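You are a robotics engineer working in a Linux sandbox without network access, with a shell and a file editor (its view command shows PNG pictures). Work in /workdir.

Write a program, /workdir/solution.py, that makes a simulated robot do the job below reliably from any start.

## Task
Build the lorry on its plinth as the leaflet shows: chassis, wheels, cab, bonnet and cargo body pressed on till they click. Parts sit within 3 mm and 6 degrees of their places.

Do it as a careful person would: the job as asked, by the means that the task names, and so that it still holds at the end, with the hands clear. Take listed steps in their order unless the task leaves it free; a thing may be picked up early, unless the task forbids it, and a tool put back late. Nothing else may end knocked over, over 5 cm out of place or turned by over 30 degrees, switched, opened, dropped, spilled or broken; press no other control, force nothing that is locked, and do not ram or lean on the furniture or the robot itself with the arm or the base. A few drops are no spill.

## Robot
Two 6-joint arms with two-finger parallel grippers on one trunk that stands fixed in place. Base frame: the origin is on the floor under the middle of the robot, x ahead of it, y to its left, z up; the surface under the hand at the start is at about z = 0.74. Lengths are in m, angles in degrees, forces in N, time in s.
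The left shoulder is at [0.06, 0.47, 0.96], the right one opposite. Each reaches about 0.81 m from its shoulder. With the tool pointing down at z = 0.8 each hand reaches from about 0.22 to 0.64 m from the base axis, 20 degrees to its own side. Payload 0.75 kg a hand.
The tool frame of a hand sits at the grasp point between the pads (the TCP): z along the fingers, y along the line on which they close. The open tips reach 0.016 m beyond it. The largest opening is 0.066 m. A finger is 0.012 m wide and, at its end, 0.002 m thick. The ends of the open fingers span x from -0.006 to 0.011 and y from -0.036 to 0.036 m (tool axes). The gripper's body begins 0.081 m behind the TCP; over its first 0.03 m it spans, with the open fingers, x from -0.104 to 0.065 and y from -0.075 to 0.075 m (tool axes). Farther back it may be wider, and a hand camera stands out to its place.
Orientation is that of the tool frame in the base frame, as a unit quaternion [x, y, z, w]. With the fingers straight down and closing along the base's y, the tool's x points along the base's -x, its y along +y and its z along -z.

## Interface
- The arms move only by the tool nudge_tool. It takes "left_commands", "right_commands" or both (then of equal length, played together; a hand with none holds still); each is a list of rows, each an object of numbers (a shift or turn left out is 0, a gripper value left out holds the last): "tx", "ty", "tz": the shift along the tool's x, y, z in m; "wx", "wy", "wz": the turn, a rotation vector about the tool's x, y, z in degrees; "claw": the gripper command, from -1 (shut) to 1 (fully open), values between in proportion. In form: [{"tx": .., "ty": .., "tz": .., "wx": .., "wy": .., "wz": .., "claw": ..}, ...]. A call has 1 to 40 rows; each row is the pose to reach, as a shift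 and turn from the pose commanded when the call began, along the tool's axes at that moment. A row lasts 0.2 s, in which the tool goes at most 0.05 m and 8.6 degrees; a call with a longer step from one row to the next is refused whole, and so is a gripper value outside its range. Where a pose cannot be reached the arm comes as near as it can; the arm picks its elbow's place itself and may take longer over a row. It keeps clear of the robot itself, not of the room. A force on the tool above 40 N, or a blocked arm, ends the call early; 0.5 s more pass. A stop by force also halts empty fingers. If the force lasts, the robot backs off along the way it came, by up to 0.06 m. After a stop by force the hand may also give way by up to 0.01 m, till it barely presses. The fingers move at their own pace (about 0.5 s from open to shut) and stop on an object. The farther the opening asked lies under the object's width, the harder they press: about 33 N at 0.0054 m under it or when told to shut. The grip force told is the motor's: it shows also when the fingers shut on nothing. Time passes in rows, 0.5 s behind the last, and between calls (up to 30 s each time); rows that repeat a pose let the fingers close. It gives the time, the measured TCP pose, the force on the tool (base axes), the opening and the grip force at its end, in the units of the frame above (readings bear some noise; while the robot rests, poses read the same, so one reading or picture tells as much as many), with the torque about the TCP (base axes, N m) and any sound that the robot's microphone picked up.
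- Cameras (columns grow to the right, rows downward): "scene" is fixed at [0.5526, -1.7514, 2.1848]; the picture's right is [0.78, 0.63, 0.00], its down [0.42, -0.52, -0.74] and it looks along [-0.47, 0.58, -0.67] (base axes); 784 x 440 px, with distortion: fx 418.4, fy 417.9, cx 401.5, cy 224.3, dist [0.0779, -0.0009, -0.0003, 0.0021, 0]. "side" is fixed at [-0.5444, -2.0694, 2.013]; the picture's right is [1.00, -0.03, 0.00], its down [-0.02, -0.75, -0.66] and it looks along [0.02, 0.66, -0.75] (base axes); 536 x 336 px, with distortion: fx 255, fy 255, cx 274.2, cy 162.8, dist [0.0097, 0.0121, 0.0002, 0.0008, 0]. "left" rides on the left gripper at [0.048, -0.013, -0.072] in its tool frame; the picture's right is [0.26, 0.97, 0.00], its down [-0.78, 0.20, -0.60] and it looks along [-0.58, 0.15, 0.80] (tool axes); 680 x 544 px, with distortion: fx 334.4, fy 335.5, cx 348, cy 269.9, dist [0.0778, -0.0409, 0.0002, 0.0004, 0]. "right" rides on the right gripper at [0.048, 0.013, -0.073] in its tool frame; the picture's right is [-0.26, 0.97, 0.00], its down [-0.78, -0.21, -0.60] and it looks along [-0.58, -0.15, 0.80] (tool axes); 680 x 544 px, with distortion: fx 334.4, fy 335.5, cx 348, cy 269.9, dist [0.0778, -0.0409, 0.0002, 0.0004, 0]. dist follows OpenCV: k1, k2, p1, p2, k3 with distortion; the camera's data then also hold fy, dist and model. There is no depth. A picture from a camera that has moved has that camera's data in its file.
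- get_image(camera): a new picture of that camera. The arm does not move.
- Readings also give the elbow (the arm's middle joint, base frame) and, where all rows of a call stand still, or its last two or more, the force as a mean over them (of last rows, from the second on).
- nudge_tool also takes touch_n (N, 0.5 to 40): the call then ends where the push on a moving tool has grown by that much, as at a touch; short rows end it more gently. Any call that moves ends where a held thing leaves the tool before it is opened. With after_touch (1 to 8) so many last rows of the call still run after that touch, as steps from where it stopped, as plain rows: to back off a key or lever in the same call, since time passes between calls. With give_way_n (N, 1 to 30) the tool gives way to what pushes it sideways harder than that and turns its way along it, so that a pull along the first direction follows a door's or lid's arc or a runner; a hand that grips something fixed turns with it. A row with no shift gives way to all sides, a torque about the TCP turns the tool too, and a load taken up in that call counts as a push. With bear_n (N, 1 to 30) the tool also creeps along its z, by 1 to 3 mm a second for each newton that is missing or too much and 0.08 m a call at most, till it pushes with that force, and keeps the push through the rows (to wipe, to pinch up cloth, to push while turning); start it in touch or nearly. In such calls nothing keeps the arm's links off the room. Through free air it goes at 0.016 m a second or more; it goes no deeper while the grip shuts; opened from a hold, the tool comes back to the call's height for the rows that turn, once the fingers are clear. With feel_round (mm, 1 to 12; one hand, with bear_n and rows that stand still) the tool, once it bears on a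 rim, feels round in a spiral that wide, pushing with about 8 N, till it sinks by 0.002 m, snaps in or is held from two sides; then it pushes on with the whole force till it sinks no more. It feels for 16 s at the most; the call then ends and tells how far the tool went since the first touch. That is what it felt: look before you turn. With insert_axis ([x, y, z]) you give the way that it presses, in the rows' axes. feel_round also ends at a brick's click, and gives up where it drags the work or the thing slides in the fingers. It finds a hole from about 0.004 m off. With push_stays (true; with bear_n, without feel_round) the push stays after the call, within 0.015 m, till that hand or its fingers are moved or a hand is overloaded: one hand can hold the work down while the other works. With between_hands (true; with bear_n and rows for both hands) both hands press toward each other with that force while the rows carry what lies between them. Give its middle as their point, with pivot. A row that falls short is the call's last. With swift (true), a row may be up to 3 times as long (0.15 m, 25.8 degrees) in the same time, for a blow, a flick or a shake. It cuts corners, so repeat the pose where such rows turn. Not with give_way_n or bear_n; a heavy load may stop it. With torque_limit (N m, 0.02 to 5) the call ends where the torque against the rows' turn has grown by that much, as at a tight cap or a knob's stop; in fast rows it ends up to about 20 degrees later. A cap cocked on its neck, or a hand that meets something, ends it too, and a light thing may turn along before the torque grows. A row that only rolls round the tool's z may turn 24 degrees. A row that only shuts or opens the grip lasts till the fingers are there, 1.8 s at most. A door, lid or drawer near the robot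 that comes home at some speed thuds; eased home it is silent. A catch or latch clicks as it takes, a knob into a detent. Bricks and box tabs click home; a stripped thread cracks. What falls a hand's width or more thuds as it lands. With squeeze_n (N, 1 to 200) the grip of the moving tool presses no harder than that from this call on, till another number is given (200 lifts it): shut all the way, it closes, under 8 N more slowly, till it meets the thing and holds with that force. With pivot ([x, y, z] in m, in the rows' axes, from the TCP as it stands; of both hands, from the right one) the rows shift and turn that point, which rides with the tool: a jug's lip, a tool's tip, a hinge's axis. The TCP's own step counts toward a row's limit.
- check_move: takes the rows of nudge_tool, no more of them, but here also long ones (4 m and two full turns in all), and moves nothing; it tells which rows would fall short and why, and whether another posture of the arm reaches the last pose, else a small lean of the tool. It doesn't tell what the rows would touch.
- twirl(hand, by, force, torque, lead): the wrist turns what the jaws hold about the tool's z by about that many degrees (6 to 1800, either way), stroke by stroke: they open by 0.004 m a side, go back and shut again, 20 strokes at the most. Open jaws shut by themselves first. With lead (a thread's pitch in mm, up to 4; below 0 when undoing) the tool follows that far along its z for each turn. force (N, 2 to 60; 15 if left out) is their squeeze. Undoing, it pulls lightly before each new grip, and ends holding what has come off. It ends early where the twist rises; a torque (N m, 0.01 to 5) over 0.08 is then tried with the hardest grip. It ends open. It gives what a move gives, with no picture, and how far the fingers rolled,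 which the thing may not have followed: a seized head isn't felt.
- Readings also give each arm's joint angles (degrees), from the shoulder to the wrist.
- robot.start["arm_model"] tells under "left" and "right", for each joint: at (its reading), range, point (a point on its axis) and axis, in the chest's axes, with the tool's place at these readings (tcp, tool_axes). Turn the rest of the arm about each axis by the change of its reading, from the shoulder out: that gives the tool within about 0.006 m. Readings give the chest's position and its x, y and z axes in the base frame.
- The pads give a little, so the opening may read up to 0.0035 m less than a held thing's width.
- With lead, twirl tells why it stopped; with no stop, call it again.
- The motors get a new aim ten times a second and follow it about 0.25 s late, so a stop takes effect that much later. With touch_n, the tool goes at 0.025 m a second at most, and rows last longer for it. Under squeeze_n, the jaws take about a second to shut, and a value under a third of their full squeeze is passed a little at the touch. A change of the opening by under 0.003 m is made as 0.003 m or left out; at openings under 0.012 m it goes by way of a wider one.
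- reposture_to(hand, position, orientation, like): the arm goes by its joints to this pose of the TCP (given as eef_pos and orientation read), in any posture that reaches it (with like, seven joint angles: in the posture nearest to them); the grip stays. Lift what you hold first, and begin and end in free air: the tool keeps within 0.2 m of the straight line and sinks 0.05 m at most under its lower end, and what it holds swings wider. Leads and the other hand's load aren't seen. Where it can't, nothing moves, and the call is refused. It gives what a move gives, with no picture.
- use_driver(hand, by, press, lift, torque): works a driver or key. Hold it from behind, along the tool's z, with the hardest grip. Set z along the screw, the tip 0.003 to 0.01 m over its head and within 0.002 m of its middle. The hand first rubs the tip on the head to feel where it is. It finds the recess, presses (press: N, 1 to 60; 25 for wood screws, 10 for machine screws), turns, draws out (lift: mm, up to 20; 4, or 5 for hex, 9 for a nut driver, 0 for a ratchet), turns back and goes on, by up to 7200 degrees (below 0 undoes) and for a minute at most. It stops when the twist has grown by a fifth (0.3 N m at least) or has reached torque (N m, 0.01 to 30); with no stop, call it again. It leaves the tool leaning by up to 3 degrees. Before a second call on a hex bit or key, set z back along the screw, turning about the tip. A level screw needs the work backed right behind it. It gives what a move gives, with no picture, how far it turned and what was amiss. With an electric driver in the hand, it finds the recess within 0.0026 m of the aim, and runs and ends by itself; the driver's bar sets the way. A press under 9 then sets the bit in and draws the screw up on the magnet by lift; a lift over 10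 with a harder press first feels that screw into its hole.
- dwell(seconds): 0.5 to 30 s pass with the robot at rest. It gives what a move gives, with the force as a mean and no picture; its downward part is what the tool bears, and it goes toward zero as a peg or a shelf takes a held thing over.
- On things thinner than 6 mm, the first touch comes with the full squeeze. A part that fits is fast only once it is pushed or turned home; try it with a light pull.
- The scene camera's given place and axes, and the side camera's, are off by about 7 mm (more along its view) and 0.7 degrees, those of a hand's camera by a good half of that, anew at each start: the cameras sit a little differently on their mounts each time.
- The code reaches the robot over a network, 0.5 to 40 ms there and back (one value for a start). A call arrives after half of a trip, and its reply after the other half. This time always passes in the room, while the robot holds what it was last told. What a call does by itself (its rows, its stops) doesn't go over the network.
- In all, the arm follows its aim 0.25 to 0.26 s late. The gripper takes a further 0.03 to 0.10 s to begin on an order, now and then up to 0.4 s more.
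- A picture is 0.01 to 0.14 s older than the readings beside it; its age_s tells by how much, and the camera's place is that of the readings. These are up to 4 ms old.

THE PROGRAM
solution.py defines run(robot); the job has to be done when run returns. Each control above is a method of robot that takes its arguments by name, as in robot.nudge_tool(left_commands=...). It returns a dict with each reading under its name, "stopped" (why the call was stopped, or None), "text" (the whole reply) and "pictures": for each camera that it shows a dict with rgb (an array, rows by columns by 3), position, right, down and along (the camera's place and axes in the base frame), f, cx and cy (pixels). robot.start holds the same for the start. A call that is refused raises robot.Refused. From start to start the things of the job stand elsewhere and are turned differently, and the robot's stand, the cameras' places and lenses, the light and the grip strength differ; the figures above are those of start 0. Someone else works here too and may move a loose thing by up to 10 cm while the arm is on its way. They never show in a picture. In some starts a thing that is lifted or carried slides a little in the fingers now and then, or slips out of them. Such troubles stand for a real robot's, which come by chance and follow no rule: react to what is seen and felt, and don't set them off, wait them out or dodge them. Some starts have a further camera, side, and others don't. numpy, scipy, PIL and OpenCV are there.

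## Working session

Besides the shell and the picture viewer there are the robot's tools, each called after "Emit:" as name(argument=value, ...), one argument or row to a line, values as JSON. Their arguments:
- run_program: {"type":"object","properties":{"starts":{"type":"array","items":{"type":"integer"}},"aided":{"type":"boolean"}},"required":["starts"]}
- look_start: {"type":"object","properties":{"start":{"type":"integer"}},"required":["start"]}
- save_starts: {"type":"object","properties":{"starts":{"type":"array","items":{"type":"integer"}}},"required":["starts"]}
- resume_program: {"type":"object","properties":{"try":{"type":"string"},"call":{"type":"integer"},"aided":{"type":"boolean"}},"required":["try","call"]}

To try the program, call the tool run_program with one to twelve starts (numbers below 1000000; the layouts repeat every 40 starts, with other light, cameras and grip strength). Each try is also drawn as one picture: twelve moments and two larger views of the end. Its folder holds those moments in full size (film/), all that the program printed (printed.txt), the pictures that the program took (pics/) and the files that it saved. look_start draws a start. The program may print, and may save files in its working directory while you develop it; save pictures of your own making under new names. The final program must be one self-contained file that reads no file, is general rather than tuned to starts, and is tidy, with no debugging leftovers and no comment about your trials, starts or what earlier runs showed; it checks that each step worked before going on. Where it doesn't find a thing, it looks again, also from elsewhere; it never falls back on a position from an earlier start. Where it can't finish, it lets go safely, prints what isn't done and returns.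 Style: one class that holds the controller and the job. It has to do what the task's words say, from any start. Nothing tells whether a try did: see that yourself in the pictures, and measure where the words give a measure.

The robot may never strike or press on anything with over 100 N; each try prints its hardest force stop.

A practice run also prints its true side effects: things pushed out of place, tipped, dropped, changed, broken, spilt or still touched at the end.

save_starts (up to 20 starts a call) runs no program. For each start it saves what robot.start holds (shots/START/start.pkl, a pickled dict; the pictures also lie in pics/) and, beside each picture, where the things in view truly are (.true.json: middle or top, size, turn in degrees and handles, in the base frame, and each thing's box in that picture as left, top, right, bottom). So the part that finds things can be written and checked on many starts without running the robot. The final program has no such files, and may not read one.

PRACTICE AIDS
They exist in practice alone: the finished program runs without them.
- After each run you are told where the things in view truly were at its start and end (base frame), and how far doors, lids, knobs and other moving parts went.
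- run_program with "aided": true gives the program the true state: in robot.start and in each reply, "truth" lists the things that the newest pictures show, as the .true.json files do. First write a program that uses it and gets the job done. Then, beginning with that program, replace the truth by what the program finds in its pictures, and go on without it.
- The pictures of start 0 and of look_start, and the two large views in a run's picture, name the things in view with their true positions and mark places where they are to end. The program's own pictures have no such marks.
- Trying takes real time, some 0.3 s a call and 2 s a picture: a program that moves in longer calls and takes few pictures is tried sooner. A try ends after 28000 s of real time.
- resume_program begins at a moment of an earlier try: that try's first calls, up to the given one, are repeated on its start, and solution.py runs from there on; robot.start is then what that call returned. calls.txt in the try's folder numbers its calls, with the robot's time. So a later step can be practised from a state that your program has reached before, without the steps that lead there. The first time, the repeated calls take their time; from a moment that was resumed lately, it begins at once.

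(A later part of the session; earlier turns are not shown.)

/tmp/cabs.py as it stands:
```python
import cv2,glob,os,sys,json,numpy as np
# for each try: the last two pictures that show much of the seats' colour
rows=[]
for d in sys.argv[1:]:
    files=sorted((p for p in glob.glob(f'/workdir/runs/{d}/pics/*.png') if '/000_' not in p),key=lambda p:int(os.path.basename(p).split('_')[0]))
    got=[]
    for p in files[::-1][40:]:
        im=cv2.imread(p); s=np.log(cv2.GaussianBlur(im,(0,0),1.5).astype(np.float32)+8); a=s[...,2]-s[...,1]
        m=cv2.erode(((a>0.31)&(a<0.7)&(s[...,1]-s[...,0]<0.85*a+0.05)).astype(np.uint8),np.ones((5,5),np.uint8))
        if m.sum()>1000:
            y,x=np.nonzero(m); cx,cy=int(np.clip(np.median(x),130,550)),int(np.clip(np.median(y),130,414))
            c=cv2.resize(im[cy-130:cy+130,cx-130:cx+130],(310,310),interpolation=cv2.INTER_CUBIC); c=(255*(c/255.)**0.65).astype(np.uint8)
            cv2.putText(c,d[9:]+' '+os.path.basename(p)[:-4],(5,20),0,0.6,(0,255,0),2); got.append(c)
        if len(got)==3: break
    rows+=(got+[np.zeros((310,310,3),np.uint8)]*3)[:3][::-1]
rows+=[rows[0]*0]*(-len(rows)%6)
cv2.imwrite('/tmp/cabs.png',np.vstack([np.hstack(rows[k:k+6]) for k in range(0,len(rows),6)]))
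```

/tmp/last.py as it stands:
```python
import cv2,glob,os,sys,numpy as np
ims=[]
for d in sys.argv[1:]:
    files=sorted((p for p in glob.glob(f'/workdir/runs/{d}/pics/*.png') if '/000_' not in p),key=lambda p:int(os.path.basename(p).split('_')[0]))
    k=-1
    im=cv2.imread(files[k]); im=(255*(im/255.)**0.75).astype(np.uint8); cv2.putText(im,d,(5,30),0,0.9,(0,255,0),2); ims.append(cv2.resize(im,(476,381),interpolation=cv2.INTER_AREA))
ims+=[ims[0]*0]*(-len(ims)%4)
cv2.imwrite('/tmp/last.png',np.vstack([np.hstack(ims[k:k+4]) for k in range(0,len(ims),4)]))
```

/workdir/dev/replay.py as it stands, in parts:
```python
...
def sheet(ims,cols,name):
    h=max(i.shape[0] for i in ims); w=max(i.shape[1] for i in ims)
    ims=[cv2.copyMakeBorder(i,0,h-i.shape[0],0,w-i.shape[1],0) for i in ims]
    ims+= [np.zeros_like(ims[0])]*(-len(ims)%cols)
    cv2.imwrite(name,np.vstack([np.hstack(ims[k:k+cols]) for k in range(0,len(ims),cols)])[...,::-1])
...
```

View /workdir/runs/048_start113/film.png

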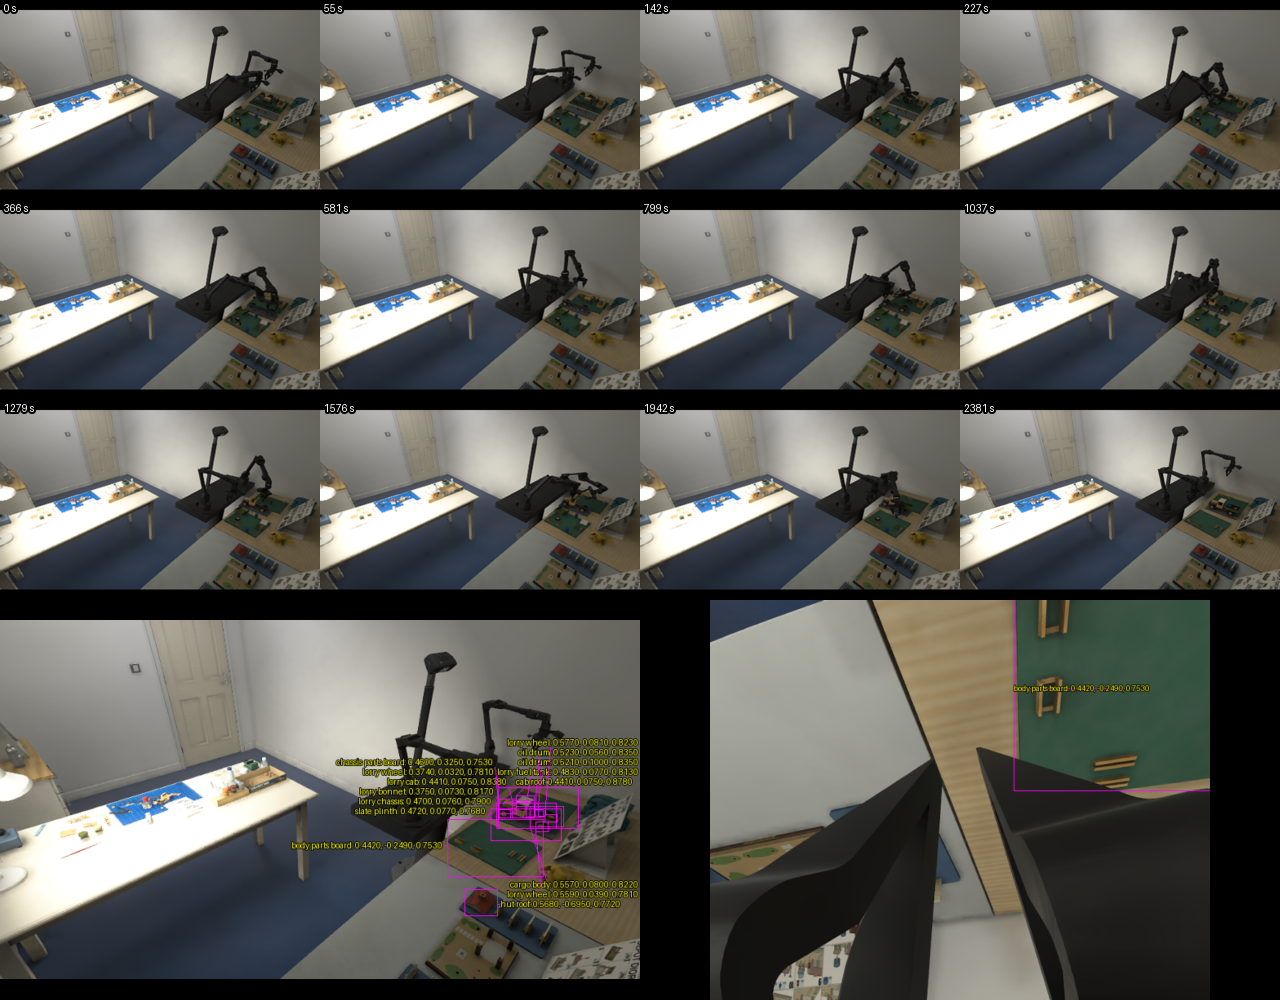

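```bash
cd /workdir; python3 /tmp/last.py 048_start112 048_start113 048_start114 048_start115; python3 /tmp/cabs.py 048_start112 048_start113 048_start114 048_start115
cat > /tmp/sheet.py <<'E'
import cv2,glob,os,sys,numpy as np
d,a,b,st=sys.argv[1],int(sys.argv[2]),int(sys.argv[3]),int(sys.argv[4]); w=int(sys.argv[5]) if len(sys.argv)>5 else 7
files=sorted((p for p in glob.glob(f'/workdir/runs/{d}/pics/*.png') if '/000_' not in p),key=lambda p:int(os.path.basename(p).split('_')[0]))
files=[p for p in files if a<=int(os.path.basename(p).split('_')[0])<=b][::st]
ims=[]
W=1904//w
for p in files:
    im=cv2.imread(p); im=(255*(im/255.)**0.75).astype(np.uint8); im=cv2.resize(im,(W,W*4//5),interpolation=cv2.INTER_AREA); cv2.putText(im,os.path.basename(p)[:-4],(3,16),0,0.55,(0,255,0),2); ims.append(im)
ims+=[ims[0]*0]*(-len(ims)%w)
cv2.imwrite('/tmp/sheet.png',np.vstack([np.hstack(ims[k:k+w]) for k in range(0,len(ims),w)]))
print(len(files))
E
ls runs/048_start113/pics | grep png | sort -n | tr '\n' ' ' | head -c 5000; echo; head -3 runs/048_start113/calls.txt | cut -c1-300; cat src/i_job.py
```

```text
000_left.png 000_right.png 000_scene.png 000_side.png 007_left.png 011_left.png 017_left.png 021_left.png 024_left.png 028_left.png 033_right.png 037_right.png 042_right.png 046_right.png 049_right.png 053_right.png 060_left.png 064_left.png 068_left.png 074_left.png 079_left.png 080_right.png 084_left.png 085_right.png 104_left.png 105_right.png 113_left.png 114_right.png 119_left.png 120_right.png 126_left.png 130_left.png 134_left.png 140_left.png 144_left.png 145_right.png 152_left.png 153_right.png 178_left.png 179_right.png 184_right.png 187_right.png 198_left.png 202_left.png 211_left.png 215_left.png 218_left.png 223_left.png 228_left.png 229_right.png 233_left.png 234_right.png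 269_left.png 270_right.png 275_right.png 280_right.png 296_left.png 300_left.png 310_right.png 314_right.png 318_right.png 323_right.png 327_right.png 328_left.png 333_right.png 334_left.png 361_right.png 362_left.png 367_left.png 371_left.png 383_right.png 388_right.png 397_left.png 400_left.png 407_left.png 419_left.png 423_left.png 428_right.png 431_right.png 434_right.png 440_right.png 444_right.png 445_left.png 452_right.png 453_left.png 480_right.png 481_left.png 486_left.png 493_left.png 503_right.png 507_right.png 517_left.png 521_left.png 524_left.png 529_left.png 533_left.png 534_right.png 536_right.png 537_left.png 541_right.png 542_left.png 545_right.png 546_left.png 552_right.png 553_left.png 557_right.png 561_right.png 562_left.png 569_right.png 570_left.png 596_right.png 597_left.png 601_right.png 602_left.png 607_left.png 610_left.png 613_left.png 618_left.png 623_left.png 624_right.png 628_left.png 629_right.png 650_left.png 651_right.png 655_left.png 656_right.png 661_left.png 666_left.png 670_left.png 675_left.png 679_left.png 680_right.png 685_left.png 686_right.png 703_left.png 704_right.png 712_left.png 713_right.png 717_left.png 718_right.png 724_left.png 727_left.png 730_left.png 735_left.png 739_left.png 740_right.png 744_left.png 745_right.png 800_left.png 801_right.png 822_left.png 823_right.png 826_left.png 827_right.png 830_left.png 831_right.png 852_left.png 853_right.png 860_left.png 861_right.png 865_left.png 866_right.png 873_left.png 876_left.png 880_left.png 885_left.png 888_left.png 892_left.png 899_left.png 903_left.png 904_right.png 908_left.png 909_right.png 959_left.png 960_right.png 963_left.png 964_right.png 994_left.png 995_right.png 999_left.png 1000_right.png 1005_left.png 1008_left.png 1011_left.png 1017_left.png 1036_left.png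 1040_left.png 1044_left.png 1047_left.png 1053_left.png 1057_left.png 1058_right.png 1061_left.png 1062_right.png 1114_left.png 1115_right.png 1118_left.png 1119_right.png 1148_left.png 1149_right.png 1153_left.png 1154_right.png 1161_left.png 1165_left.png 1168_left.png 1177_left.png 1181_left.png 1182_right.png 1186_left.png 1187_right.png 1213_left.png 1214_right.png 1217_left.png 1218_right.png 1249_left.png 1250_right.png 1254_left.png 1255_right.png 1260_right.png 1264_right.png 1267_right.png 1272_right.png 1276_right.png 1277_left.png 1282_right.png 1283_left.png 1308_right.png 1309_left.png 1313_right.png 1314_left.png 1319_right.png 1322_right.png 1326_right.png 1331_right.png 1335_right.png 1340_right.png 1346_right.png 1350_right.png 1351_left.png 1358_right.png 1359_left.png 1379_right.png 1380_left.png 1384_right.png 1385_left.png 1390_left.png 1394_left.png 1398_left.png 1404_left.png 1409_left.png 1410_right.png 1417_left.png 1418_right.png 1431_left.png 1432_right.png 1435_left.png 1436_right.png 1462_left.png 1463_right.png 1467_left.png 1468_right.png 1474_left.png 1478_left.png 1485_left.png 1496_left.png 1500_left.png 1501_right.png 1506_left.png 1507_right.png 1528_left.png 1529_right.png 1533_left.png 1534_right.png 1540_left.png 1546_left.png 1556_left.png 1560_left.png 1563_left.png 1571_left.png 1576_left.png 1580_left.png 1581_right.png 1584_left.png 1585_right.png 1607_left.png 1608_right.png 1612_left.png 1613_right.png 1618_right.png 1621_right.png 1626_right.png 1631_right.png 1635_right.png 1636_left.png 1641_right.png 1642_left.png 1665_right.png 1666_left.png 1670_right.png 1671_left.png 1676_right.png 1679_right.png 1682_right.png 1689_right.png 1704_right.png 1709_left.png 1712_left.png 1715_left.png 1720_left.png 1725_left.png 1726_right.png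 1730_left.png 1731_right.png 1753_left.png 1754_right.png 1760_left.png 1761_right.png 1765_left.png 1766_right.png 1771_right.png 1774_right.png 1779_right.png 1784_right.png 1788_right.png 1789_left.png 1794_right.png 1795_left.png 1835_right.png 1836_left.png 1840_right.png 1841_left.png 1846_left.png 1851_left.png 1863_left.png 1866_left.png 1871_left.png 1878_left.png 1888_left.png 
1 5.6 s reposture_to
2 7.7 s reposture_to
3 9.7 s nudge_tool

    # ------------------------------------------------------------ pressing and sliding

    def touch(self, arm, T, normal, opening=0.0):
        """Brings the fingertips to just before a surface, where T would touch it."""
        self.open_freely(arm, opening)
        self.travel(arm, self.joints(arm, pose(normal * 0.006 + Z * LIFT) @ T))
        before = self.where(self.plinth)
        self.observe([arm], WIDE_FIT)
        T = self.where(self.plinth) @ inverse(before) @ T
        self.settle(arm, pose(normal * 0.005) @ T, 0.001)
        self.observe([arm])
        self.settle(arm, pose(normal * 0.001) @ T, 0.001)

    def withdraw(self, arm, normal):
        self.relax(arm)
        self.follow(arm, self.line(arm, pose(normal * 0.005) @ self.tool(arm)), 0.3, learn=False)
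        self.back_off(arm)

    def best_poke(self, arms, points, normal):
        """The handiest arm and pose to press on one of some (point, cost) pairs; None if there is none."""
        options = [(cost + extra, arm, T) for arm in arms for point, extra in points
                   for cost, T in [self.fingertip_pose(arm, point, normal)] if np.isfinite(cost)]
        return min(options, key=lambda option: option[0])[1:] if options else None

    def poise(self, arms, points, normal):
        """Brings the handiest of some arms to touch one of some (point, cost) pairs; returns that arm."""
        arm, T = self.best_poke(arms, points, normal) or self.fail('no way to press')
        self.touch(arm, T, normal)
        return arm

    def bracing(self, index):
        """Where the chassis, or else the plinth, can be held down so that a wheel's push shifts neither."""
        wheel = np.array(STEPS[index][1]) / 1000
        spots = [(apply(self.where(self.parts[0]), (x, 0, 0.024)), x, 0) for x in (-0.118, -0.065, 0.028, 0.08, 0.104)]
        spots += [(apply(self.plinth.T, (x, -0.058 * np.sign(wheel[1]), 0.0117)), x, 2.5)
                  for x in (-0.14, -0.055, -0.025, 0.005, 0.04, 0.135)]
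        return [(point, cost + 20 * abs(x - wheel[0])) for point, x, cost in spots]

    def loose(self):
        return [part for part in self.parts if part.found and part.parent is None]

    def riders(self, slab):
        """A slab with all that stands on it."""
        return [slab] + [part for part in self.parts if self.rides(part, slab)] + [
            part for part in self.loose()
            if (np.abs(apply(inverse(slab.T), self.middle(part))[:2]) < slab.form.high[:2]).all()]

    def blockers(self, slab, goal):
        """The loose parts that a slab would run into on its way to a pose; None if anything else is in that way."""
        form, riders = slab.form, self.riders(slab)
        rim = form.points[(form.solid == 0) & (form.points[:, 2] < 0.001) & (form.lottery < 0.2)] + Z * 0.005
        way = np.array([slab.T @ step(gap(slab.T, goal) * share) for share in np.linspace(0, 1, 6)])

        def blocks(items):
            gaps = clearance(items, way, rim, 0.0, 0.013)
            return gaps.min() < gaps[0] - 0.003

        if blocks([self.platform] + self.items(riders + self.loose())):
            return None
        return [part for part in self.loose() if part not in riders and blocks([(part.form, part.T)])]

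    def clear_way(self, slab, goal):
        """Sets aside the loose parts that lie in a slab's way."""
        for body in self.blockers(slab, goal) or ():
            if not body.sure:
                self.locate(body)
            starts = self.both_ratings(body, body.T, Z * LIFT, PICK_PLAY)
            grasp = self.best_grasp(body, starts, starts)
            if np.isfinite(grasp.cost):
                self.take(body, grasp, Z * LIFT)
                self.set_aside(grasp.arm)
            else:
                self.dislodge(body)
                self.locate(body)

    def slide(self, slab, goal, hands, onset=((0.5, 0), (1, 0.5))):
        """Slides a slab to a pose with hands that hold or touch it: (arm, tool pose in its axes, steady force) each.

        The onset gives the shares of that force and of the drag with which the hands begin."""
        start, motion, riders = slab.T, gap(slab.T, goal), self.riders(slab)
        shares = np.linspace(0, 1, int(np.linalg.norm(motion[:3]) / 0.005) + 4)
        way = start @ np.array([step(motion * share) for share in shares])
        drag = unit(goal[:3, 3] - start[:3, 3]) * DRAGS[slab is self.plinth] / len(hands)
        slab.sure, slab.slid = False, True
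        try:
            for poses, (press, pull) in zip((way[:1], way[:1], way[1:], way[-1:]), (*onset, (1, 1), (0.5, 0.3))):
                self.drive([(arm, self.track(arm, self.joints(arm, poses @ hold), 9, force * press + drag * pull)[0])
                            for arm, hold, force in hands])
        finally:
            moved = np.mean([gap(start, self.tool(arm) @ inverse(hold)) for arm, hold, _ in hands], 0)
            for body in riders:
                if body.parent is None:
                    body.T = start @ step(moved * [1, 1, 0, 0, 0, 1]) @ inverse(start) @ body.T
            self.note('slid', gap(goal, slab.T))  # dev

    def shove(self, mat, goal):
        """Slides a mat to a pose, held by its edges between the fingertips of both hands."""
        self.clear_way(mat, goal)
        self.make_way(None)
        riders, half, best = self.riders(mat), mat.form.highs[0], (np.inf, None)
        normals = [mat.T[:3, 1] * arm.side for arm in self.arms]
        for x in (0, 0.03, -0.03, -0.06, 0.06, -0.1, -0.14):
            if x * x / half[1] < best[0] - 2.5:
                costs, tools = zip(*[self.fingertip_pose(
                    arm, apply(mat.T, (x, half[1] * arm.side, half[2] * 0.58)), normal, riders, goal @ inverse(mat.T))
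                    for arm, normal in zip(self.arms, normals)])
                best = min(best, (sum(costs) + x * x / half[1], tools), key=lambda option: option[0])
        holds = [inverse(mat.T) @ T for T in best[1] or self.fail('no way to take hold of the ' + mat.kind)]
        for arm, hold, normal in zip(self.arms, holds, normals):
            self.touch(arm, mat.T @ hold, normal)
        self.slide(mat, goal, [(arm, hold, -normal * SQUEEZE) for arm, hold, normal in zip(self.arms, holds, normals)])
        for arm, normal in zip(self.arms, normals):
            self.withdraw(arm, normal)
        self.make_way(None)
        self.find_slab(mat, riders)

    def tow(self, goal):
        """Drags the plinth to a pose by the middle of its chassis, bearing down a little lest that spring off."""
        plinth, chassis, ends = self.plinth, self.parts[0], []
        self.clear_way(plinth, goal)
        for plinth.T in (goal, plinth.T):
            ends.append(self.both_ratings(chassis, self.where(chassis), Z * LIFT, PICK_PLAY))
        grasp = self.best_grasp(chassis, *ends)
        arm = grasp.arm if np.isfinite(grasp.cost) else self.fail('no way to tow the plinth')
        self.note(f'tow {arm.name} {grasp.cost:.1f}', gap(plinth.T, goal))  # dev
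        self.make_way(arm)
        self.shake(plinth, *SLIDE / 5)
        self.clasp(chassis, grasp)
        try:
            self.slide(plinth, goal, [(arm, inverse(plinth.T) @ self.tool(arm), -Z * BEARING)])
            self.relax(arm, -Z * BEARING / 2)
        finally:
            self.release(arm, chassis)
        self.find_slab(plinth)
        self.note('found', gap(goal, plinth.T))  # dev
        self.press_again()

    def push_back(self):
        """Pushes the plinth toward where it came from, with the open fingertips against the lorry's bumper."""
        plinth, motion = self.plinth, gap(self.plinth.T, self.plinth.home)
        veer = np.clip(motion[5], -motion[0], motion[0])
        aside = np.clip(motion[1], *motion[0] * (veer / 2 + np.array([-SIDEWAYS, SIDEWAYS])))
        goal, normal = plinth.T @ step(np.array([motion[0], aside, 0, 0, 0, veer])), -plinth.T[:3, 0]
        self.clear_way(plinth, goal)
        tools = np.array([self.where(self.parts[0]) @ pose(BUMPER, turn(Y, -lean) @ turn(X, 180)) @ pose(-FINGER_EDGE)
                          for lean in (4, 9, 14)])
        ends, before = (tools, goal @ inverse(plinth.T) @ tools), pose(normal * 0.006) @ tools
        costs = np.array([np.maximum(*[self.awkwardness(arm, end, Z * LIFT) for end in ends])
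                          - 300 * self.room(arm, self.joints(arm, before), PUSHING_WIDTH, self.obstacles())
                          for arm in self.arms])
        if np.isinf(costs).all():
            self.fail('no way to push the plinth')
        a, k = np.unravel_index(costs.argmin(), costs.shape)
        arm, hold = self.arms[a], inverse(plinth.T) @ tools[k]
        self.note(f'push back {arm.name} {np.round(costs, 1).tolist()}', gap(plinth.T, goal))  # dev
        self.make_way(arm)
        self.touch(arm, plinth.T @ hold, normal, PUSHING_WIDTH)
        self.slide(plinth, goal, [(arm, hold, -Z * BEARING)], ((0, 0.6), (0.4, 0.9)))
        self.withdraw(arm, normal)
        self.find_slab(plinth)
        self.note('found', gap(goal, plinth.T))  # dev

    def push_aside(self):
        """Pushes the plinth sideways toward where it came from, with a fingertip against its edge."""
        plinth, aside = self.plinth, gap(self.plinth.T, self.plinth.home)[1]
        arm = self.left if aside < 0 else self.right
        goal, normal = plinth.T @ pose(Y * aside * 0.6), plinth.T[:3, 1] * arm.side
        self.clear_way(plinth, goal)
        self.make_way(None)
        edge = apply(plinth.T, plinth.form.highs[0] * [0, arm.side, 0.55])
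        cost, T = self.fingertip_pose(arm, edge, normal, self.riders(plinth), goal @ inverse(plinth.T))
        hold = inverse(plinth.T) @ T if np.isfinite(cost) else self.fail('no way to push the plinth')
        self.note(f'push aside {arm.name} {cost:.1f}', gap(plinth.T, goal))  # dev
        self.touch(arm, T, normal)
        self.slide(plinth, goal, [(arm, hold, 0 * Z)])
        self.withdraw(arm, normal)
        self.find_slab(plinth)
        self.note('found', gap(goal, plinth.T))  # dev

    def find_slab(self, slab, riders=()):
        """Finds the plinth or a mat again after it has moved, and takes the loose things on it along."""
        arm, start, loose = self.free_arm(slab.T[:3, 3]), slab.T, [body for body in riders[1:] if body.parent is None]
< truncated lines 188-497 >
...d = [index for index in CLICKS if self.parts[index].clicked]
        suspects = [] if all_home() else sorted(clicked, key=distance)
        suspects = [index for index in suspects if self.parts[index].kind != 'wheel' or distance(index) < 0.035]
        if suspects[:1] == [CAB] and not self.parts[ROOF].fitted:
            self.make_way(None)
            if not self.best_poke(self.arms, self.press_points(CAB), Z):
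                return
        for index in suspects * 2:
            if not all_home():  # dev
                self.note(f'again {index}')  # dev
            self.persist(lambda: self.press_home(index), all_home, 1)
        self.undone += [] if all_home() else ['pressing home a part that sprang off']
        self.pops = self.snaps - len(clicked)

    def insert(self, index, grasp):
        arm, body = grasp.arm, self.parts[index]
        eyes = self.hover(index, arm, grasp.end)
        self.lower(index, eyes, grasp.end)
        central = np.linalg.norm(apply(inverse(body.T), PINCH_POINT)[:2]) < 0.012
        if central and index in CLICKS and not body.clicked and (
                index not in ROAD_WHEELS or self.best_poke([self.other(arm)], self.bracing(index), Z)):
            self.press_home(index, eyes)
        else:
            self.let_go(eyes, self.carrier(index))

    def seated(self, index, slack=0.0):
        aside, height, angle = self.misfit(index)
        return self.parts[index].score > 0.25 and aside < 0.0022 and abs(height) < 0.002 + slack and angle < 4.5

    def confirm(self, index):
        """Checks a part that was let go at its place, from more sides if it looks wrong, and gets its click."""
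        body, slack = self.parts[index], 0.004 * (index in CLICKS)
        for attempt in range(3):
            self.press_again()
            if not body.clicked and not self.seated(index, slack):
                if self.plinth.score < GOOD_FIT:
                    self.find_slab(self.plinth)
                self.doubt(body, 3, 5)
                self.look_round(self.middle(body), 0.2)
            if attempt == 2 or not slack or body.clicked or not self.seated(index, slack):
                break
            body.refused = body.presses > 1
            self.press_home(index)
        self.note(f'result {np.round(np.array(self.misfit(index)) * [1e3, 1e3, 1], 1)} score {body.score:.2f} click {body.clicked}')  # dev
        if not body.clicked and not self.seated(index, -slack / 4):
            body.found = body.sure = body.score > 0.35
            body.refused = body.found
            self.fail('the ' + body.kind + ' is not seated')
        self.accept(index)

    def accept(self, index):
        body, carrier = self.parts[index], self.carrier(index)
        body.parent, body.T, body.fitted = carrier, inverse(self.where(carrier)) @ self.place(index), True
        self.doubt(body, 0.4, (0.6, 0.6, 1))

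    def recheck(self, index, views):
        """Takes a step back if some views show that its part is gone or clearly off its place."""
        body = self.parts[index]
        body.hidden = True
        for view in views:
            self.mask(view)
        body.hidden = False
        fit, = self.identify(body, views, poses=[self.place(index)])
        aside, height, angle = self.misfit(index)
        moved = fit.score > 0.35 and (max(aside, height) > 0.004 or angle > 10)
        self.note(f'recheck {index} colours {fit.colours:.0f} score {fit.score:.2f} seen {fit.seen} misfit {aside * 1e3:.1f} {height * 1e3:.1f} {angle:.1f}')  # dev
        if moved or fit.colours < -0.8 * fit.seen and fit.score < 0.33:
            body.fitted, body.sure, body.found = False, False, moved
        else:
            self.accept(index)

    def station(self, index):
        """Where to tow the plinth before a step, so that it is in reach but well on the table; None if it may stay."""
        def stretch(T):
            return np.linalg.norm(apply(T, X * 0.085)[:2] - [0.06, 0.47])

        here, home, (limit, overhang) = self.plinth.T, self.plinth.home, TOWS.get(index, (0, 0))
        if index not in TOWS or stretch(here) < limit and here[0, 3] > NEAREST_STATION - 0.01:
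            return None
        x = max(self.table[1][0, 3] - overhang, NEAREST_STATION)
        stations = [pose((x, home[1, 3] + aside, TABLE), turn(Z, yaw))
                    for aside in np.arange(-3, 9) * 0.005 for yaw in (-4, 0, 4)
                    if np.hypot(max(x - home[0, 3], 0), abs(aside) - SIDEWAYS * max(home[0, 3] - x, 0)) < 0.028]
        stations.sort(key=lambda T: max(stretch(T), limit - 0.015) + abs(T[1, 3] - home[1, 3]) / 10 + abs(T[1, 0]) / 20)
        ways = [(len(parts), k) for k, T in enumerate(stations) if (parts := self.blockers(self.plinth, T)) is not None]
        station = stations[min(ways)[1]] if ways else here
        return station if np.linalg.norm(apply(station, X * 0.085) - apply(here, X * 0.085)) > 0.008 else None

    def draw_mat(self, parts):
        """Draws the right mat nearer if one of these parts lies on it out of reach; tells whether it did."""
        mat = self.mats[1]

        def reach(body, shift):
            grasps = body.form.grasps
            tools = pose(shift) @ body.T @ grasps.twins @ grasps.tools[:, None]
            return min((self.awkwardness(arm, tools, Z * LIFT).min(1) + grasps.costs).min() for arm in self.arms)

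        parts = [body for body in self.riders(mat)[1:] if body in parts]
        for shift in np.outer([0, 0.04, 0.06, 0.08], -X):
            parts = [body for body in parts if reach(body, shift) > AWKWARD - 1]
            if not parts:
                break
        goal = pose(shift) @ mat.T
        if shift.any() and goal[0, 3] > mat.home[0, 3] - 0.1 and self.blockers(mat, goal) is not None:
            self.shove(mat, goal)
            return True
        return False

    def dislodge(self, body):
        """Pushes a part that no hand can grasp to where it lies more freely."""
        T, middle, options = self.where(body), self.middle(body), []
        points, others = apply(T, body.form.points[body.form.lottery < 0.25]), self.obstacles([body])
        middle[2] = min(middle[2], points[:, 2].min() + 0.008)
        for way in about(Z, np.arange(0, 360, 30)) @ X:
            point = middle + way * (cast([(body.form, T)], middle - way * 0.2, way[None]).t[0] - 0.2)
            gaps = clearance(others, pose(np.outer(np.arange(7), way) / 100 + Z * 0.004), points, 0.0, 0.002)
            for count in (3, 6):
                shift = pose(way * count / 100)
                goal = apply(shift, middle)
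                clear = gaps[:count + 1].min() > gaps[0] - 0.002 and goal[0] > self.table[1][0, 3] - 0.17
                if clear and np.isfinite(point).all():
                    ratings = self.both_ratings(body, shift @ T, Z * LIFT, PICK_PLAY)
                    remoteness = 10 + 20 * np.hypot(goal[0] - 0.35, abs(goal[1]) - 0.3)
                    options.append((min(remoteness, *[rating.costs.min() for rating in ratings]), point, way, shift))
        for _, point, way, shift in sorted(options, key=lambda option: option[0]):
            for arm in self.arms[::1 if point[1] > 0 else -1]:
                cost, tool = self.fingertip_pose(arm, point, -way, [body], shift)
                if np.isfinite(cost):
                    self.make_way(arm)
                    self.touch(arm, tool, -way)
                    body.T, body.found, body.sure = shift @ body.T, False, False
                    self.follow(arm, self.line(arm, shift @ self.tool(arm)), 0.2, learn=False)
                    return self.withdraw(arm, -way)
        self.fail('no way to grasp the ' + body.kind)

    def final_ratings(self, index, out):
        """Both arms' ratings of a part's grasps at its place; in the cab, the camera must not hang near the bonnet."""
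        body = self.parts[index]
        ends = self.both_ratings(body, self.place(index), out, DROP_PLAY)
        for rating in ends if index in IN_CAB else ():
            rating.costs[body.form.grasps.tools[:, 2, 0] < -0.55] = np.inf
        return ends

    def fit(self, index):
        """One go at a step: it ends with the part fitted, or lying better for the next go."""
        body = self.parts[index]
        if not self.plinth.sure or self.plinth.score < 0.2:
            self.find_slab(self.plinth)
        for mat in self.mats:
            if mat.seen > 200 and mat.score < 0.2:
                self.find_slab(mat, self.riders(mat))
        for part in self.loose():
            if part.score < 0.12:
                part.found = part.sure = False
                self.locate(part)
        if not body.sure:
            self.locate(body)
        if self.seated(index, 0.004 * (index in CLICKS)) and not body.refused:
            self.attach(body, self.carrier(index))
            return self.confirm(index)
        out = self.place(index)[:3, 2] * (STEPS[index][3] / 1000 + 0.015)
        aside, height, _ = self.misfit(index)
        lift = out if aside < 0.008 and abs(height) < np.linalg.norm(out) else Z * LIFT
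        starts = self.both_ratings(body, self.where(body), lift, PICK_PLAY)
        ends = self.final_ratings(index, out)
        grasp = self.plan(body, starts, ends)
        self.note(f'plan {grasp.arm.name} {grasp.cost:.1f} regrasp {grasp.stop is not None} hands {bool(grasp.onward) + bool(grasp.onward and grasp.onward.onward)}', gap(np.eye(4), grasp.tool))  # dev
        if not np.isfinite(grasp.cost):
            body.sure = False
            if all(np.isinf(rating.costs).all() for rating in ends):
                self.fail('the place of the ' + body.kind + ' is out of reach')
            return self.draw_mat([body]) or self.dislodge(body)
        self.take(body, grasp, lift)
        while grasp.onward:
            grasp = grasp.onward
            self.hand_over(body, grasp)
        if grasp.stop is not None:
            return self.set_down(grasp.arm, grasp.stop @ grasp.end)
        self.insert(index, grasp)
        self.confirm(index)

    def disengage(self, arm):
        """Frees a hand whose part is on its pegs or axle: lets go if that is down, or else draws it straight off."""
        index = self.parts.index(arm.held)
        aside, height, angle = self.misfit(index)
        if aside < 0.003 and abs(height) < 0.003 and angle < 5:
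            self.let_go([arm], self.carrier(index))
        elif aside < 0.008 and -0.003 < height < 0.016:
            out = pose(self.place(index)[:3, 2] * (0.019 - height))
            self.follow(arm, self.line(arm, out @ self.tool(arm)), 0.2, learn=False)

    def recover(self):
        """After a setback: frees the hands, puts down what they hold and takes them out of the way."""
        self.read(self.robot.dwell(seconds=1.0))
        for arm in self.arms:
            if arm.held and arm.width < SHUT:
                self.lose(arm.held)
            arm.grip = min(arm.grip, arm.width + 0.001)
            if np.abs(arm.q - PARK).max() > 4:
                with suppress(RuntimeError):
                    self.relax(arm)
                    if arm.held:
                        self.disengage(arm)
                    self.back_off(arm)
        for arm in sorted(self.arms, key=lambda arm: bool(arm.held)):
            if arm.held:
                self.make_way(arm)
                self.set_aside(arm)
            self.park(arm)

    def attempt(self, action):
        """Tells whether an action went without a setback."""
        try:
            action()
        except (RuntimeError, ValueError, self.robot.Refused) as setback:
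            self.setback(setback)  # dev
            print('Setback:', setback)
            self.upset = True
            return False
        return True

    def persist(self, action, done, goes):
        """Repeats an action, recovering from its setbacks, until it is done or the goes are used up."""
        for _ in range(goes):
            if done() or not (self.attempt(action) or any(self.attempt(self.recover) for _ in range(3))):
                break
        return done()

    def mend(self, spot):
        """Looks at the uncovered parts near a spot that merely sit on their pegs, and refits any that came off."""
        suspects = [index for index, body in enumerate(self.parts)
                    if body.fitted and index not in CLICKS and np.linalg.norm(self.middle(body) - spot) < 0.08
                    and cast(self.items([body]), self.middle(body), Z[None]).item[0] < 0]
        views = suspects and self.look_round(np.mean([self.middle(self.parts[k]) for k in suspects], 0), 0.2)
        for index in suspects:
            self.recheck(index, views)
        for index in suspects:
            self.persist(lambda: self.fit(index), lambda: self.parts[index].fitted, 4)

    def advance(self, index):
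        """One go at a step, after mending what a setback may have done around its place."""
        if self.upset:
            self.mend(self.place(index)[:3, 3])
        self.upset = False
        self.fit(index)

    def assemble(self):
        """Goes through the leaflet's steps for as long as they work."""
        self.persist(lambda: self.draw_mat(self.parts), lambda: self.mats[1].slid, 2)
        for index, body in enumerate(self.parts):
            if self.skips(index):  # dev
                continue  # dev
            self.tag = f'{index} {body.kind}'  # dev
            self.persist(lambda: self.tow(self.station(index)), lambda: self.station(index) is None, 2)
            if not self.persist(lambda: self.advance(index), lambda: body.fitted, 8):
                break
        self.tag = 'end'  # dev

    def tidy_up(self):
        """Slides the plinth and the right mat back toward where they were."""
        def way_home(slab):
            return gap(slab.T, slab.home)[:2] * slab.slid

        def far_enough(slab):
            return way_home(slab)[0] < 0.012 or np.linalg.norm(way_home(slab)) < 0.03

        plinth, mat = self.plinth, self.mats[1]
        self.persist(self.push_back, lambda: far_enough(plinth), 3)
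        self.persist(self.push_aside, lambda: abs(way_home(plinth)[1]) < 0.038, 2)
        self.persist(lambda: self.shove(mat, mat.home), lambda: far_enough(mat), 3)
        astray = [slab for slab in (plinth, mat) if np.linalg.norm(way_home(slab)) > 0.048]
        self.undone += ['putting back the ' + slab.kind for slab in astray]

    def build(self):
        """The whole job; prints what is left undone."""
        if not self.persist(self.survey, lambda: self.plinth and self.plinth.home is not None, 2):
            return print('Not done: the plinth and the parts were not found.')
        self.assemble()
        self.undone += [f'step {index + 1} ({body.kind})' for index, body in enumerate(self.parts) if not body.fitted]
        self.tidy_up()
        self.press_again()
        self.persist(self.recover, lambda: False, 1)
        print('Not done: ' + ', '.join(self.undone) if self.undone else 'The lorry is built.')
```

View /tmp/last.png

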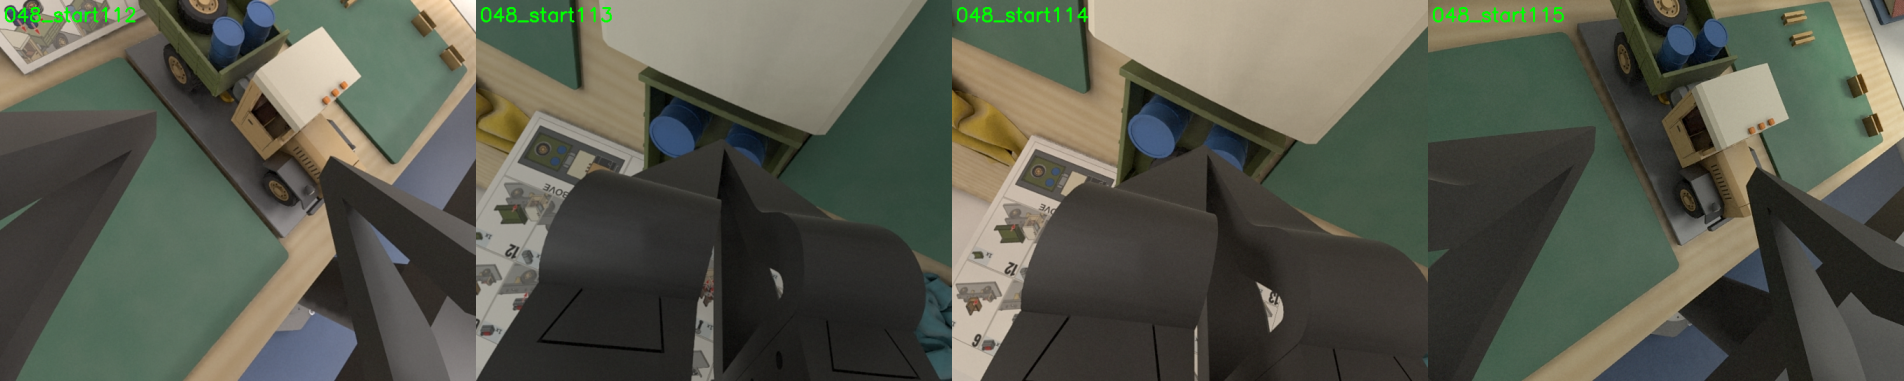

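```bash
cd /workdir; python3 /tmp/sheet.py 048_start113 1753 1900 1 6; tail -75 runs/048_start113/calls.txt | tr '\n' ';'; sed -n 185,215p src/i_job.py; grep -n "def press_again" -A32 src/i_job.py; grep -n "^BUMPER\|^FINGER_EDGE\|^PUSHING_WIDTH\|^BEARING\|^DRAGS\|^SIDEWAYS" solution.py; sed -n 225,266p solution.py
```

```text
25
1752 2259.9 s nudge_tool;1753 2260.7 s nudge_tool;1754 2261.4 s nudge_tool;1755 2262.1 s nudge_tool;1756 2262.9 s nudge_tool;1757 2263.6 s nudge_tool;1758 2264.3 s nudge_tool;1759 2265.1 s nudge_tool;1760 2265.8 s nudge_tool;1761 2266.5 s nudge_tool;1762 2267.4 s nudge_tool;1763 2268.1 s nudge_tool;1764 2268.9 s nudge_tool;1765 2269.6 s nudge_tool;1766 2270.3 s nudge_tool;1767 2271.1 s nudge_tool;1768 2272.1 s dwell;1769 2272.1 s get_image;1770 2272.1 s get_image;1771 2274.9 s nudge_tool;1772 2276.6 s nudge_tool;1773 2277.6 s dwell;1774 2277.7 s get_image;1775 2277.7 s get_image;1776 2283.2 s nudge_tool;1777 2284.4 s nudge_tool;1778 2292.3 s nudge_tool;1779 2293.4 s dwell;1780 2293.4 s get_image;1781 2295.3 s nudge_tool;1782 2296.4 s nudge_tool;1783 2297.5 s nudge_tool;1784 2298.6 s dwell;1785 2298.6 s get_image;1786 2299.9 s nudge_tool;1787 2301.1 s nudge_tool;1788 2302.2 s nudge_tool;1789 2306.7 s nudge_tool;1790 2307.9 s nudge_tool;1791 2308.6 s nudge_tool;1792 2309.8 s nudge_tool;1793 2312.3 s nudge_tool;1794 2313.5 s nudge_tool;1795 2321.0 s nudge_tool;1796 2322.0 s dwell;1797 2322.1 s get_image;1798 2331.0 s nudge_tool;1799 2332.0 s dwell;1800 2332.0 s get_image;1801 2338.7 s nudge_tool;1802 2346.1 s nudge_tool;1803 2350.7 s nudge_tool;1804 2351.7 s dwell;1805 2351.7 s get_image;1806 2354.0 s nudge_tool;1807 2355.2 s nudge_tool;1808 2356.3 s nudge_tool;1809 2357.5 s nudge_tool;1810 2358.6 s nudge_tool;1811 2359.6 s dwell;1812 2359.6 s get_image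;1813 2361.2 s nudge_tool;1814 2362.3 s nudge_tool;1815 2363.4 s nudge_tool;1816 2364.6 s nudge_tool;1817 2365.7 s nudge_tool;1818 2367.1 s nudge_tool;1819 2368.2 s nudge_tool;1820 2370.7 s nudge_tool;1821 2371.8 s dwell;1822 2371.8 s get_image;1823 2373.8 s dwell;1824 2374.5 s nudge_tool;1825 2377.1 s nudge_tool;1826 2381.4 s nudge_tool;            body.hidden = True
        slab.sure = False
        for along, turned in SPOT_VIEWS:
            if not self.face(arm, slab.T[:3, 3], sights_along(np.array(along) * [1, arm.side, 1], 0.36), turned):
                continue
            if slab.sure:
                self.observe([arm], WIDE_FIT)
                break
            self.doubt(slab, (15, 15, 0.1), (0.02, 0.02, 5))
            views = self.observe([arm], WIDEST_FIT)
            if slab.score < GOOD_FIT:
                slab.T = self.match_slab(views[0], slab, PAINTS[slab.form.paints[0]], start[:3, 3], 0.12)
                self.doubt(slab, (15, 15, 0.1), (0.02, 0.02, 5))
                self.observe([arm], WIDEST_FIT, [slab])
            slab.sure = slab.score > GOOD_FIT - 0.05
        for body in loose:
            body.T, body.hidden = slab.T @ inverse(start) @ body.T, False
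            self.doubt(body, (2, 2, 1), (1, 1, 3))
        self.park(arm)

    # ------------------------------------------------------------ handling parts

    def carrier(self, index):
        return self.parts[CARRIERS[index]] if index else self.plinth

    def place(self, index):
        """Where a part belongs, reckoned from the body that carries it."""
        nominal = [pose(np.array(place) / 1000, turn(X, angle)) for _, place, angle, _ in STEPS] + [np.eye(4)]
        return self.where(self.carrier(index)) @ inverse(nominal[CARRIERS[index]]) @ nominal[index]

    def misfit(self, index):
482:    def press_again(self):
483-        """Presses clicked parts on again while one was heard to spring off, those nearest the fingers then first.
484-
485-        A cab that is too full for a fingertip waits till it can be pressed by its roof."""
486-        def distance(index):
487-            points = apply(inverse(self.plinth.T) @ self.where(self.parts[index]), self.parts[index].form.points)
488-            return cKDTree(points).query(self.sprung)[0].min()
489-
490-        def all_home():
491-            return self.snaps - self.pops >= len(clicked)
492-
493-        clicked = [index for index in CLICKS if self.parts[index].clicked]
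494-        suspects = [] if all_home() else sorted(clicked, key=distance)
495-        suspects = [index for index in suspects if self.parts[index].kind != 'wheel' or distance(index) < 0.035]
496-        if suspects[:1] == [CAB] and not self.parts[ROOF].fitted:
497-            self.make_way(None)
498-            if not self.best_poke(self.arms, self.press_points(CAB), Z):
499-                return
500-        for index in suspects * 2:
501-            if not all_home():  # dev
502-                self.note(f'again {index}')  # dev
503-            self.persist(lambda: self.press_home(index), all_home, 1)
504-        self.undone += [] if all_home() else ['pressing home a part that sprang off']
505-        self.pops = self.snaps - len(clicked)
506-
507-    def insert(self, index, grasp):
508-        arm, body = grasp.arm, self.parts[index]
509-        eyes = self.hover(index, arm, grasp.end)
510-        self.lower(index, eyes, grasp.end)
511-        central = np.linalg.norm(apply(inverse(body.T), PINCH_POINT)[:2]) < 0.012
512-        if central and index in CLICKS and not body.clicked and (
513-                index not in ROAD_WHEELS or self.best_poke([self.other(arm)], self.bracing(index), Z)):
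514-            self.press_home(index, eyes)
739:BUMPER, FINGER_EDGE, PUSHING_WIDTH, SIDEWAYS = (-0.144, 0, 0.0228), np.array([0.0105, 0, 0.0057]), 0.06, 0.13
def mat_solids(side):
    """A parts mat with its wheel cradles and, on the right, the slotted holders."""
    solids = [prism('z', bevelled(span(165), span(165), 4.7, 4.7), 0, 8, 'mat')]
    for offset in (-1, 1):
        solids += [box(span(21, x), span(1.9, 128.2 * side + 11.7 * offset), (8, 25.4), 'stand') for x in CRADLES]
        solids += [box(span(2.8, x + 5.8 * offset), span(30, -18), (8, 16.7), 'stand') for x in HOLDERS if side < 0]
    return solids


def furniture_solids():
    """From the left mat's middle: the table, the leaflet and the shirt at its back, and the wall at its side."""
    leaflet = prism('y', [(215, 0), (400, 0), (400, 275), (350, 275)], -1100, 325, 'cream')
    return ([box((-205, 450), (-1100, 325), (-30, 0), 'wood')],
            [leaflet, box((192, 400), (-50, 200), (0, 85), 'cream')],
            [box((-700, 450), (325, 600), (0, 900), 'cream')])


def kit_solids():
    """The plinth and each kind of part."""
    kit = {'plinth': [box(span(155), span(72), (0, 11.7), 'slate')]}
    for x, radius in ((-34.8, 4.7), (40.4, 3.3)):
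        kit['plinth'] += [rod('z', (x, 0), 10.7, 11.7, 16.3, 'brass', 8), rod('z', (x, 0), 7.9, 16.3, 48, 'brass')]
        kit['plinth'] += peg((x, 0), radius, 48, 57, 'steel')
    kit['chassis'] = [
        box((-138.4, 144), span(19.9), (14.2, 24), 'black'), box((-144, -138.4), span(43.7), (14.8, 22.8), 'black'),
        hole((-33, 0), 5.2, 24), hole((42, 0), 3.7, 24)]
    for x in (-98.1, 87.4):
        kit['chassis'] += [prism('y', bevelled(span(7, x), span(7, 7.6), 3.5, 3.5), -30.3, 30.3, 'black'),
                           rod('y', (x, 7.6), 3.3, -44.2, 44.2, 'steel')]
    for x, y, radius in ((-130.3, 12, 2.8), (-130.3, -12, 2.8), (-106.2, 0, 3.3), (-82.1, 0, 2.3), (-47.9, 0, 3.3),
                         (-11.9, 0, 2.3), (13.1, 12, 2.8), (13.1, -12, 2.8), (62.1, 0, 3.3), (122.2, 0, 2.3)):
        kit['chassis'].append(rod('z', (x, y), radius, 24, 32, 'black', radius - 0.4))
    kit['wheel'] = [
        rod('z', (0, 0), 25.9, -6.6, 6.6, 'tyre'), rod('z', (0, 0), 15.2, 9, 9.15, 'tan'), hole((0, 0), 4, -9.1),
        *mirrored([rod('z', (0, 0), 25.9, 6.6, 9.1, 'tyre', 23)], 'z')]
    kit['radiator'] = [
        prism('x', bevelled(span(22), (0, 44.2), 6.1), -6.1, 6.1, 'tan'), rod('z', (0, 0), 2.9, 44, 46.8, 'steel'),
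        box(span(6.12), span(18), (6.6, 37.3), 'grille')]
    kit['engine'] = [
        box(span(21.9), span(12.9), (0, 24.1), 'iron'), box((-20.1, 7.8), span(9), (24.1, 30.3), 'red'),
        rod('z', (15.3, 0), 6, 24.1, 35, 'black')]
    kit['cab'] = [
```

View /tmp/sheet.png

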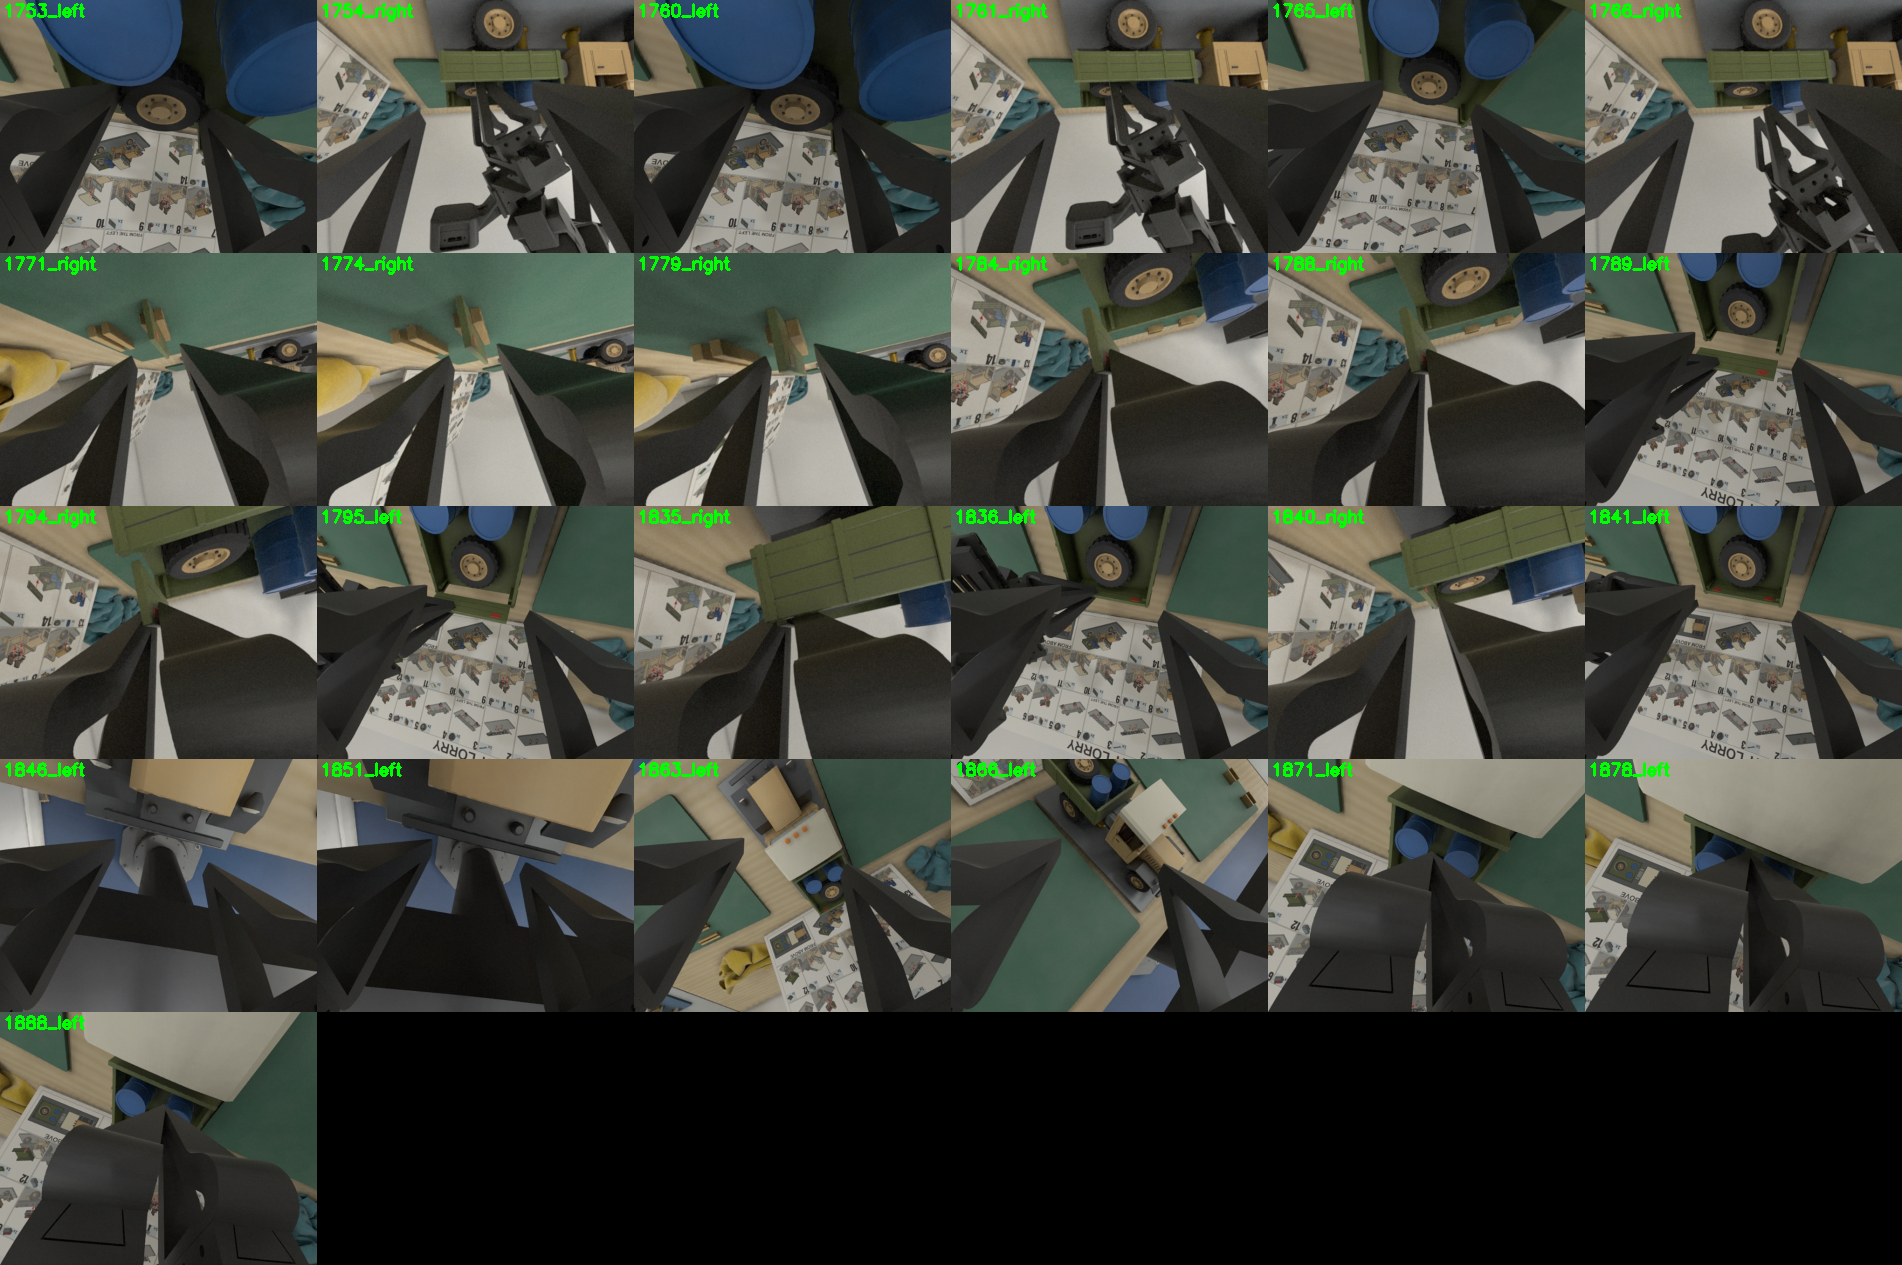

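```bash
cd /workdir; python3 /tmp/sheet.py 048_start113 557 870 1 8
```

```text
57
```

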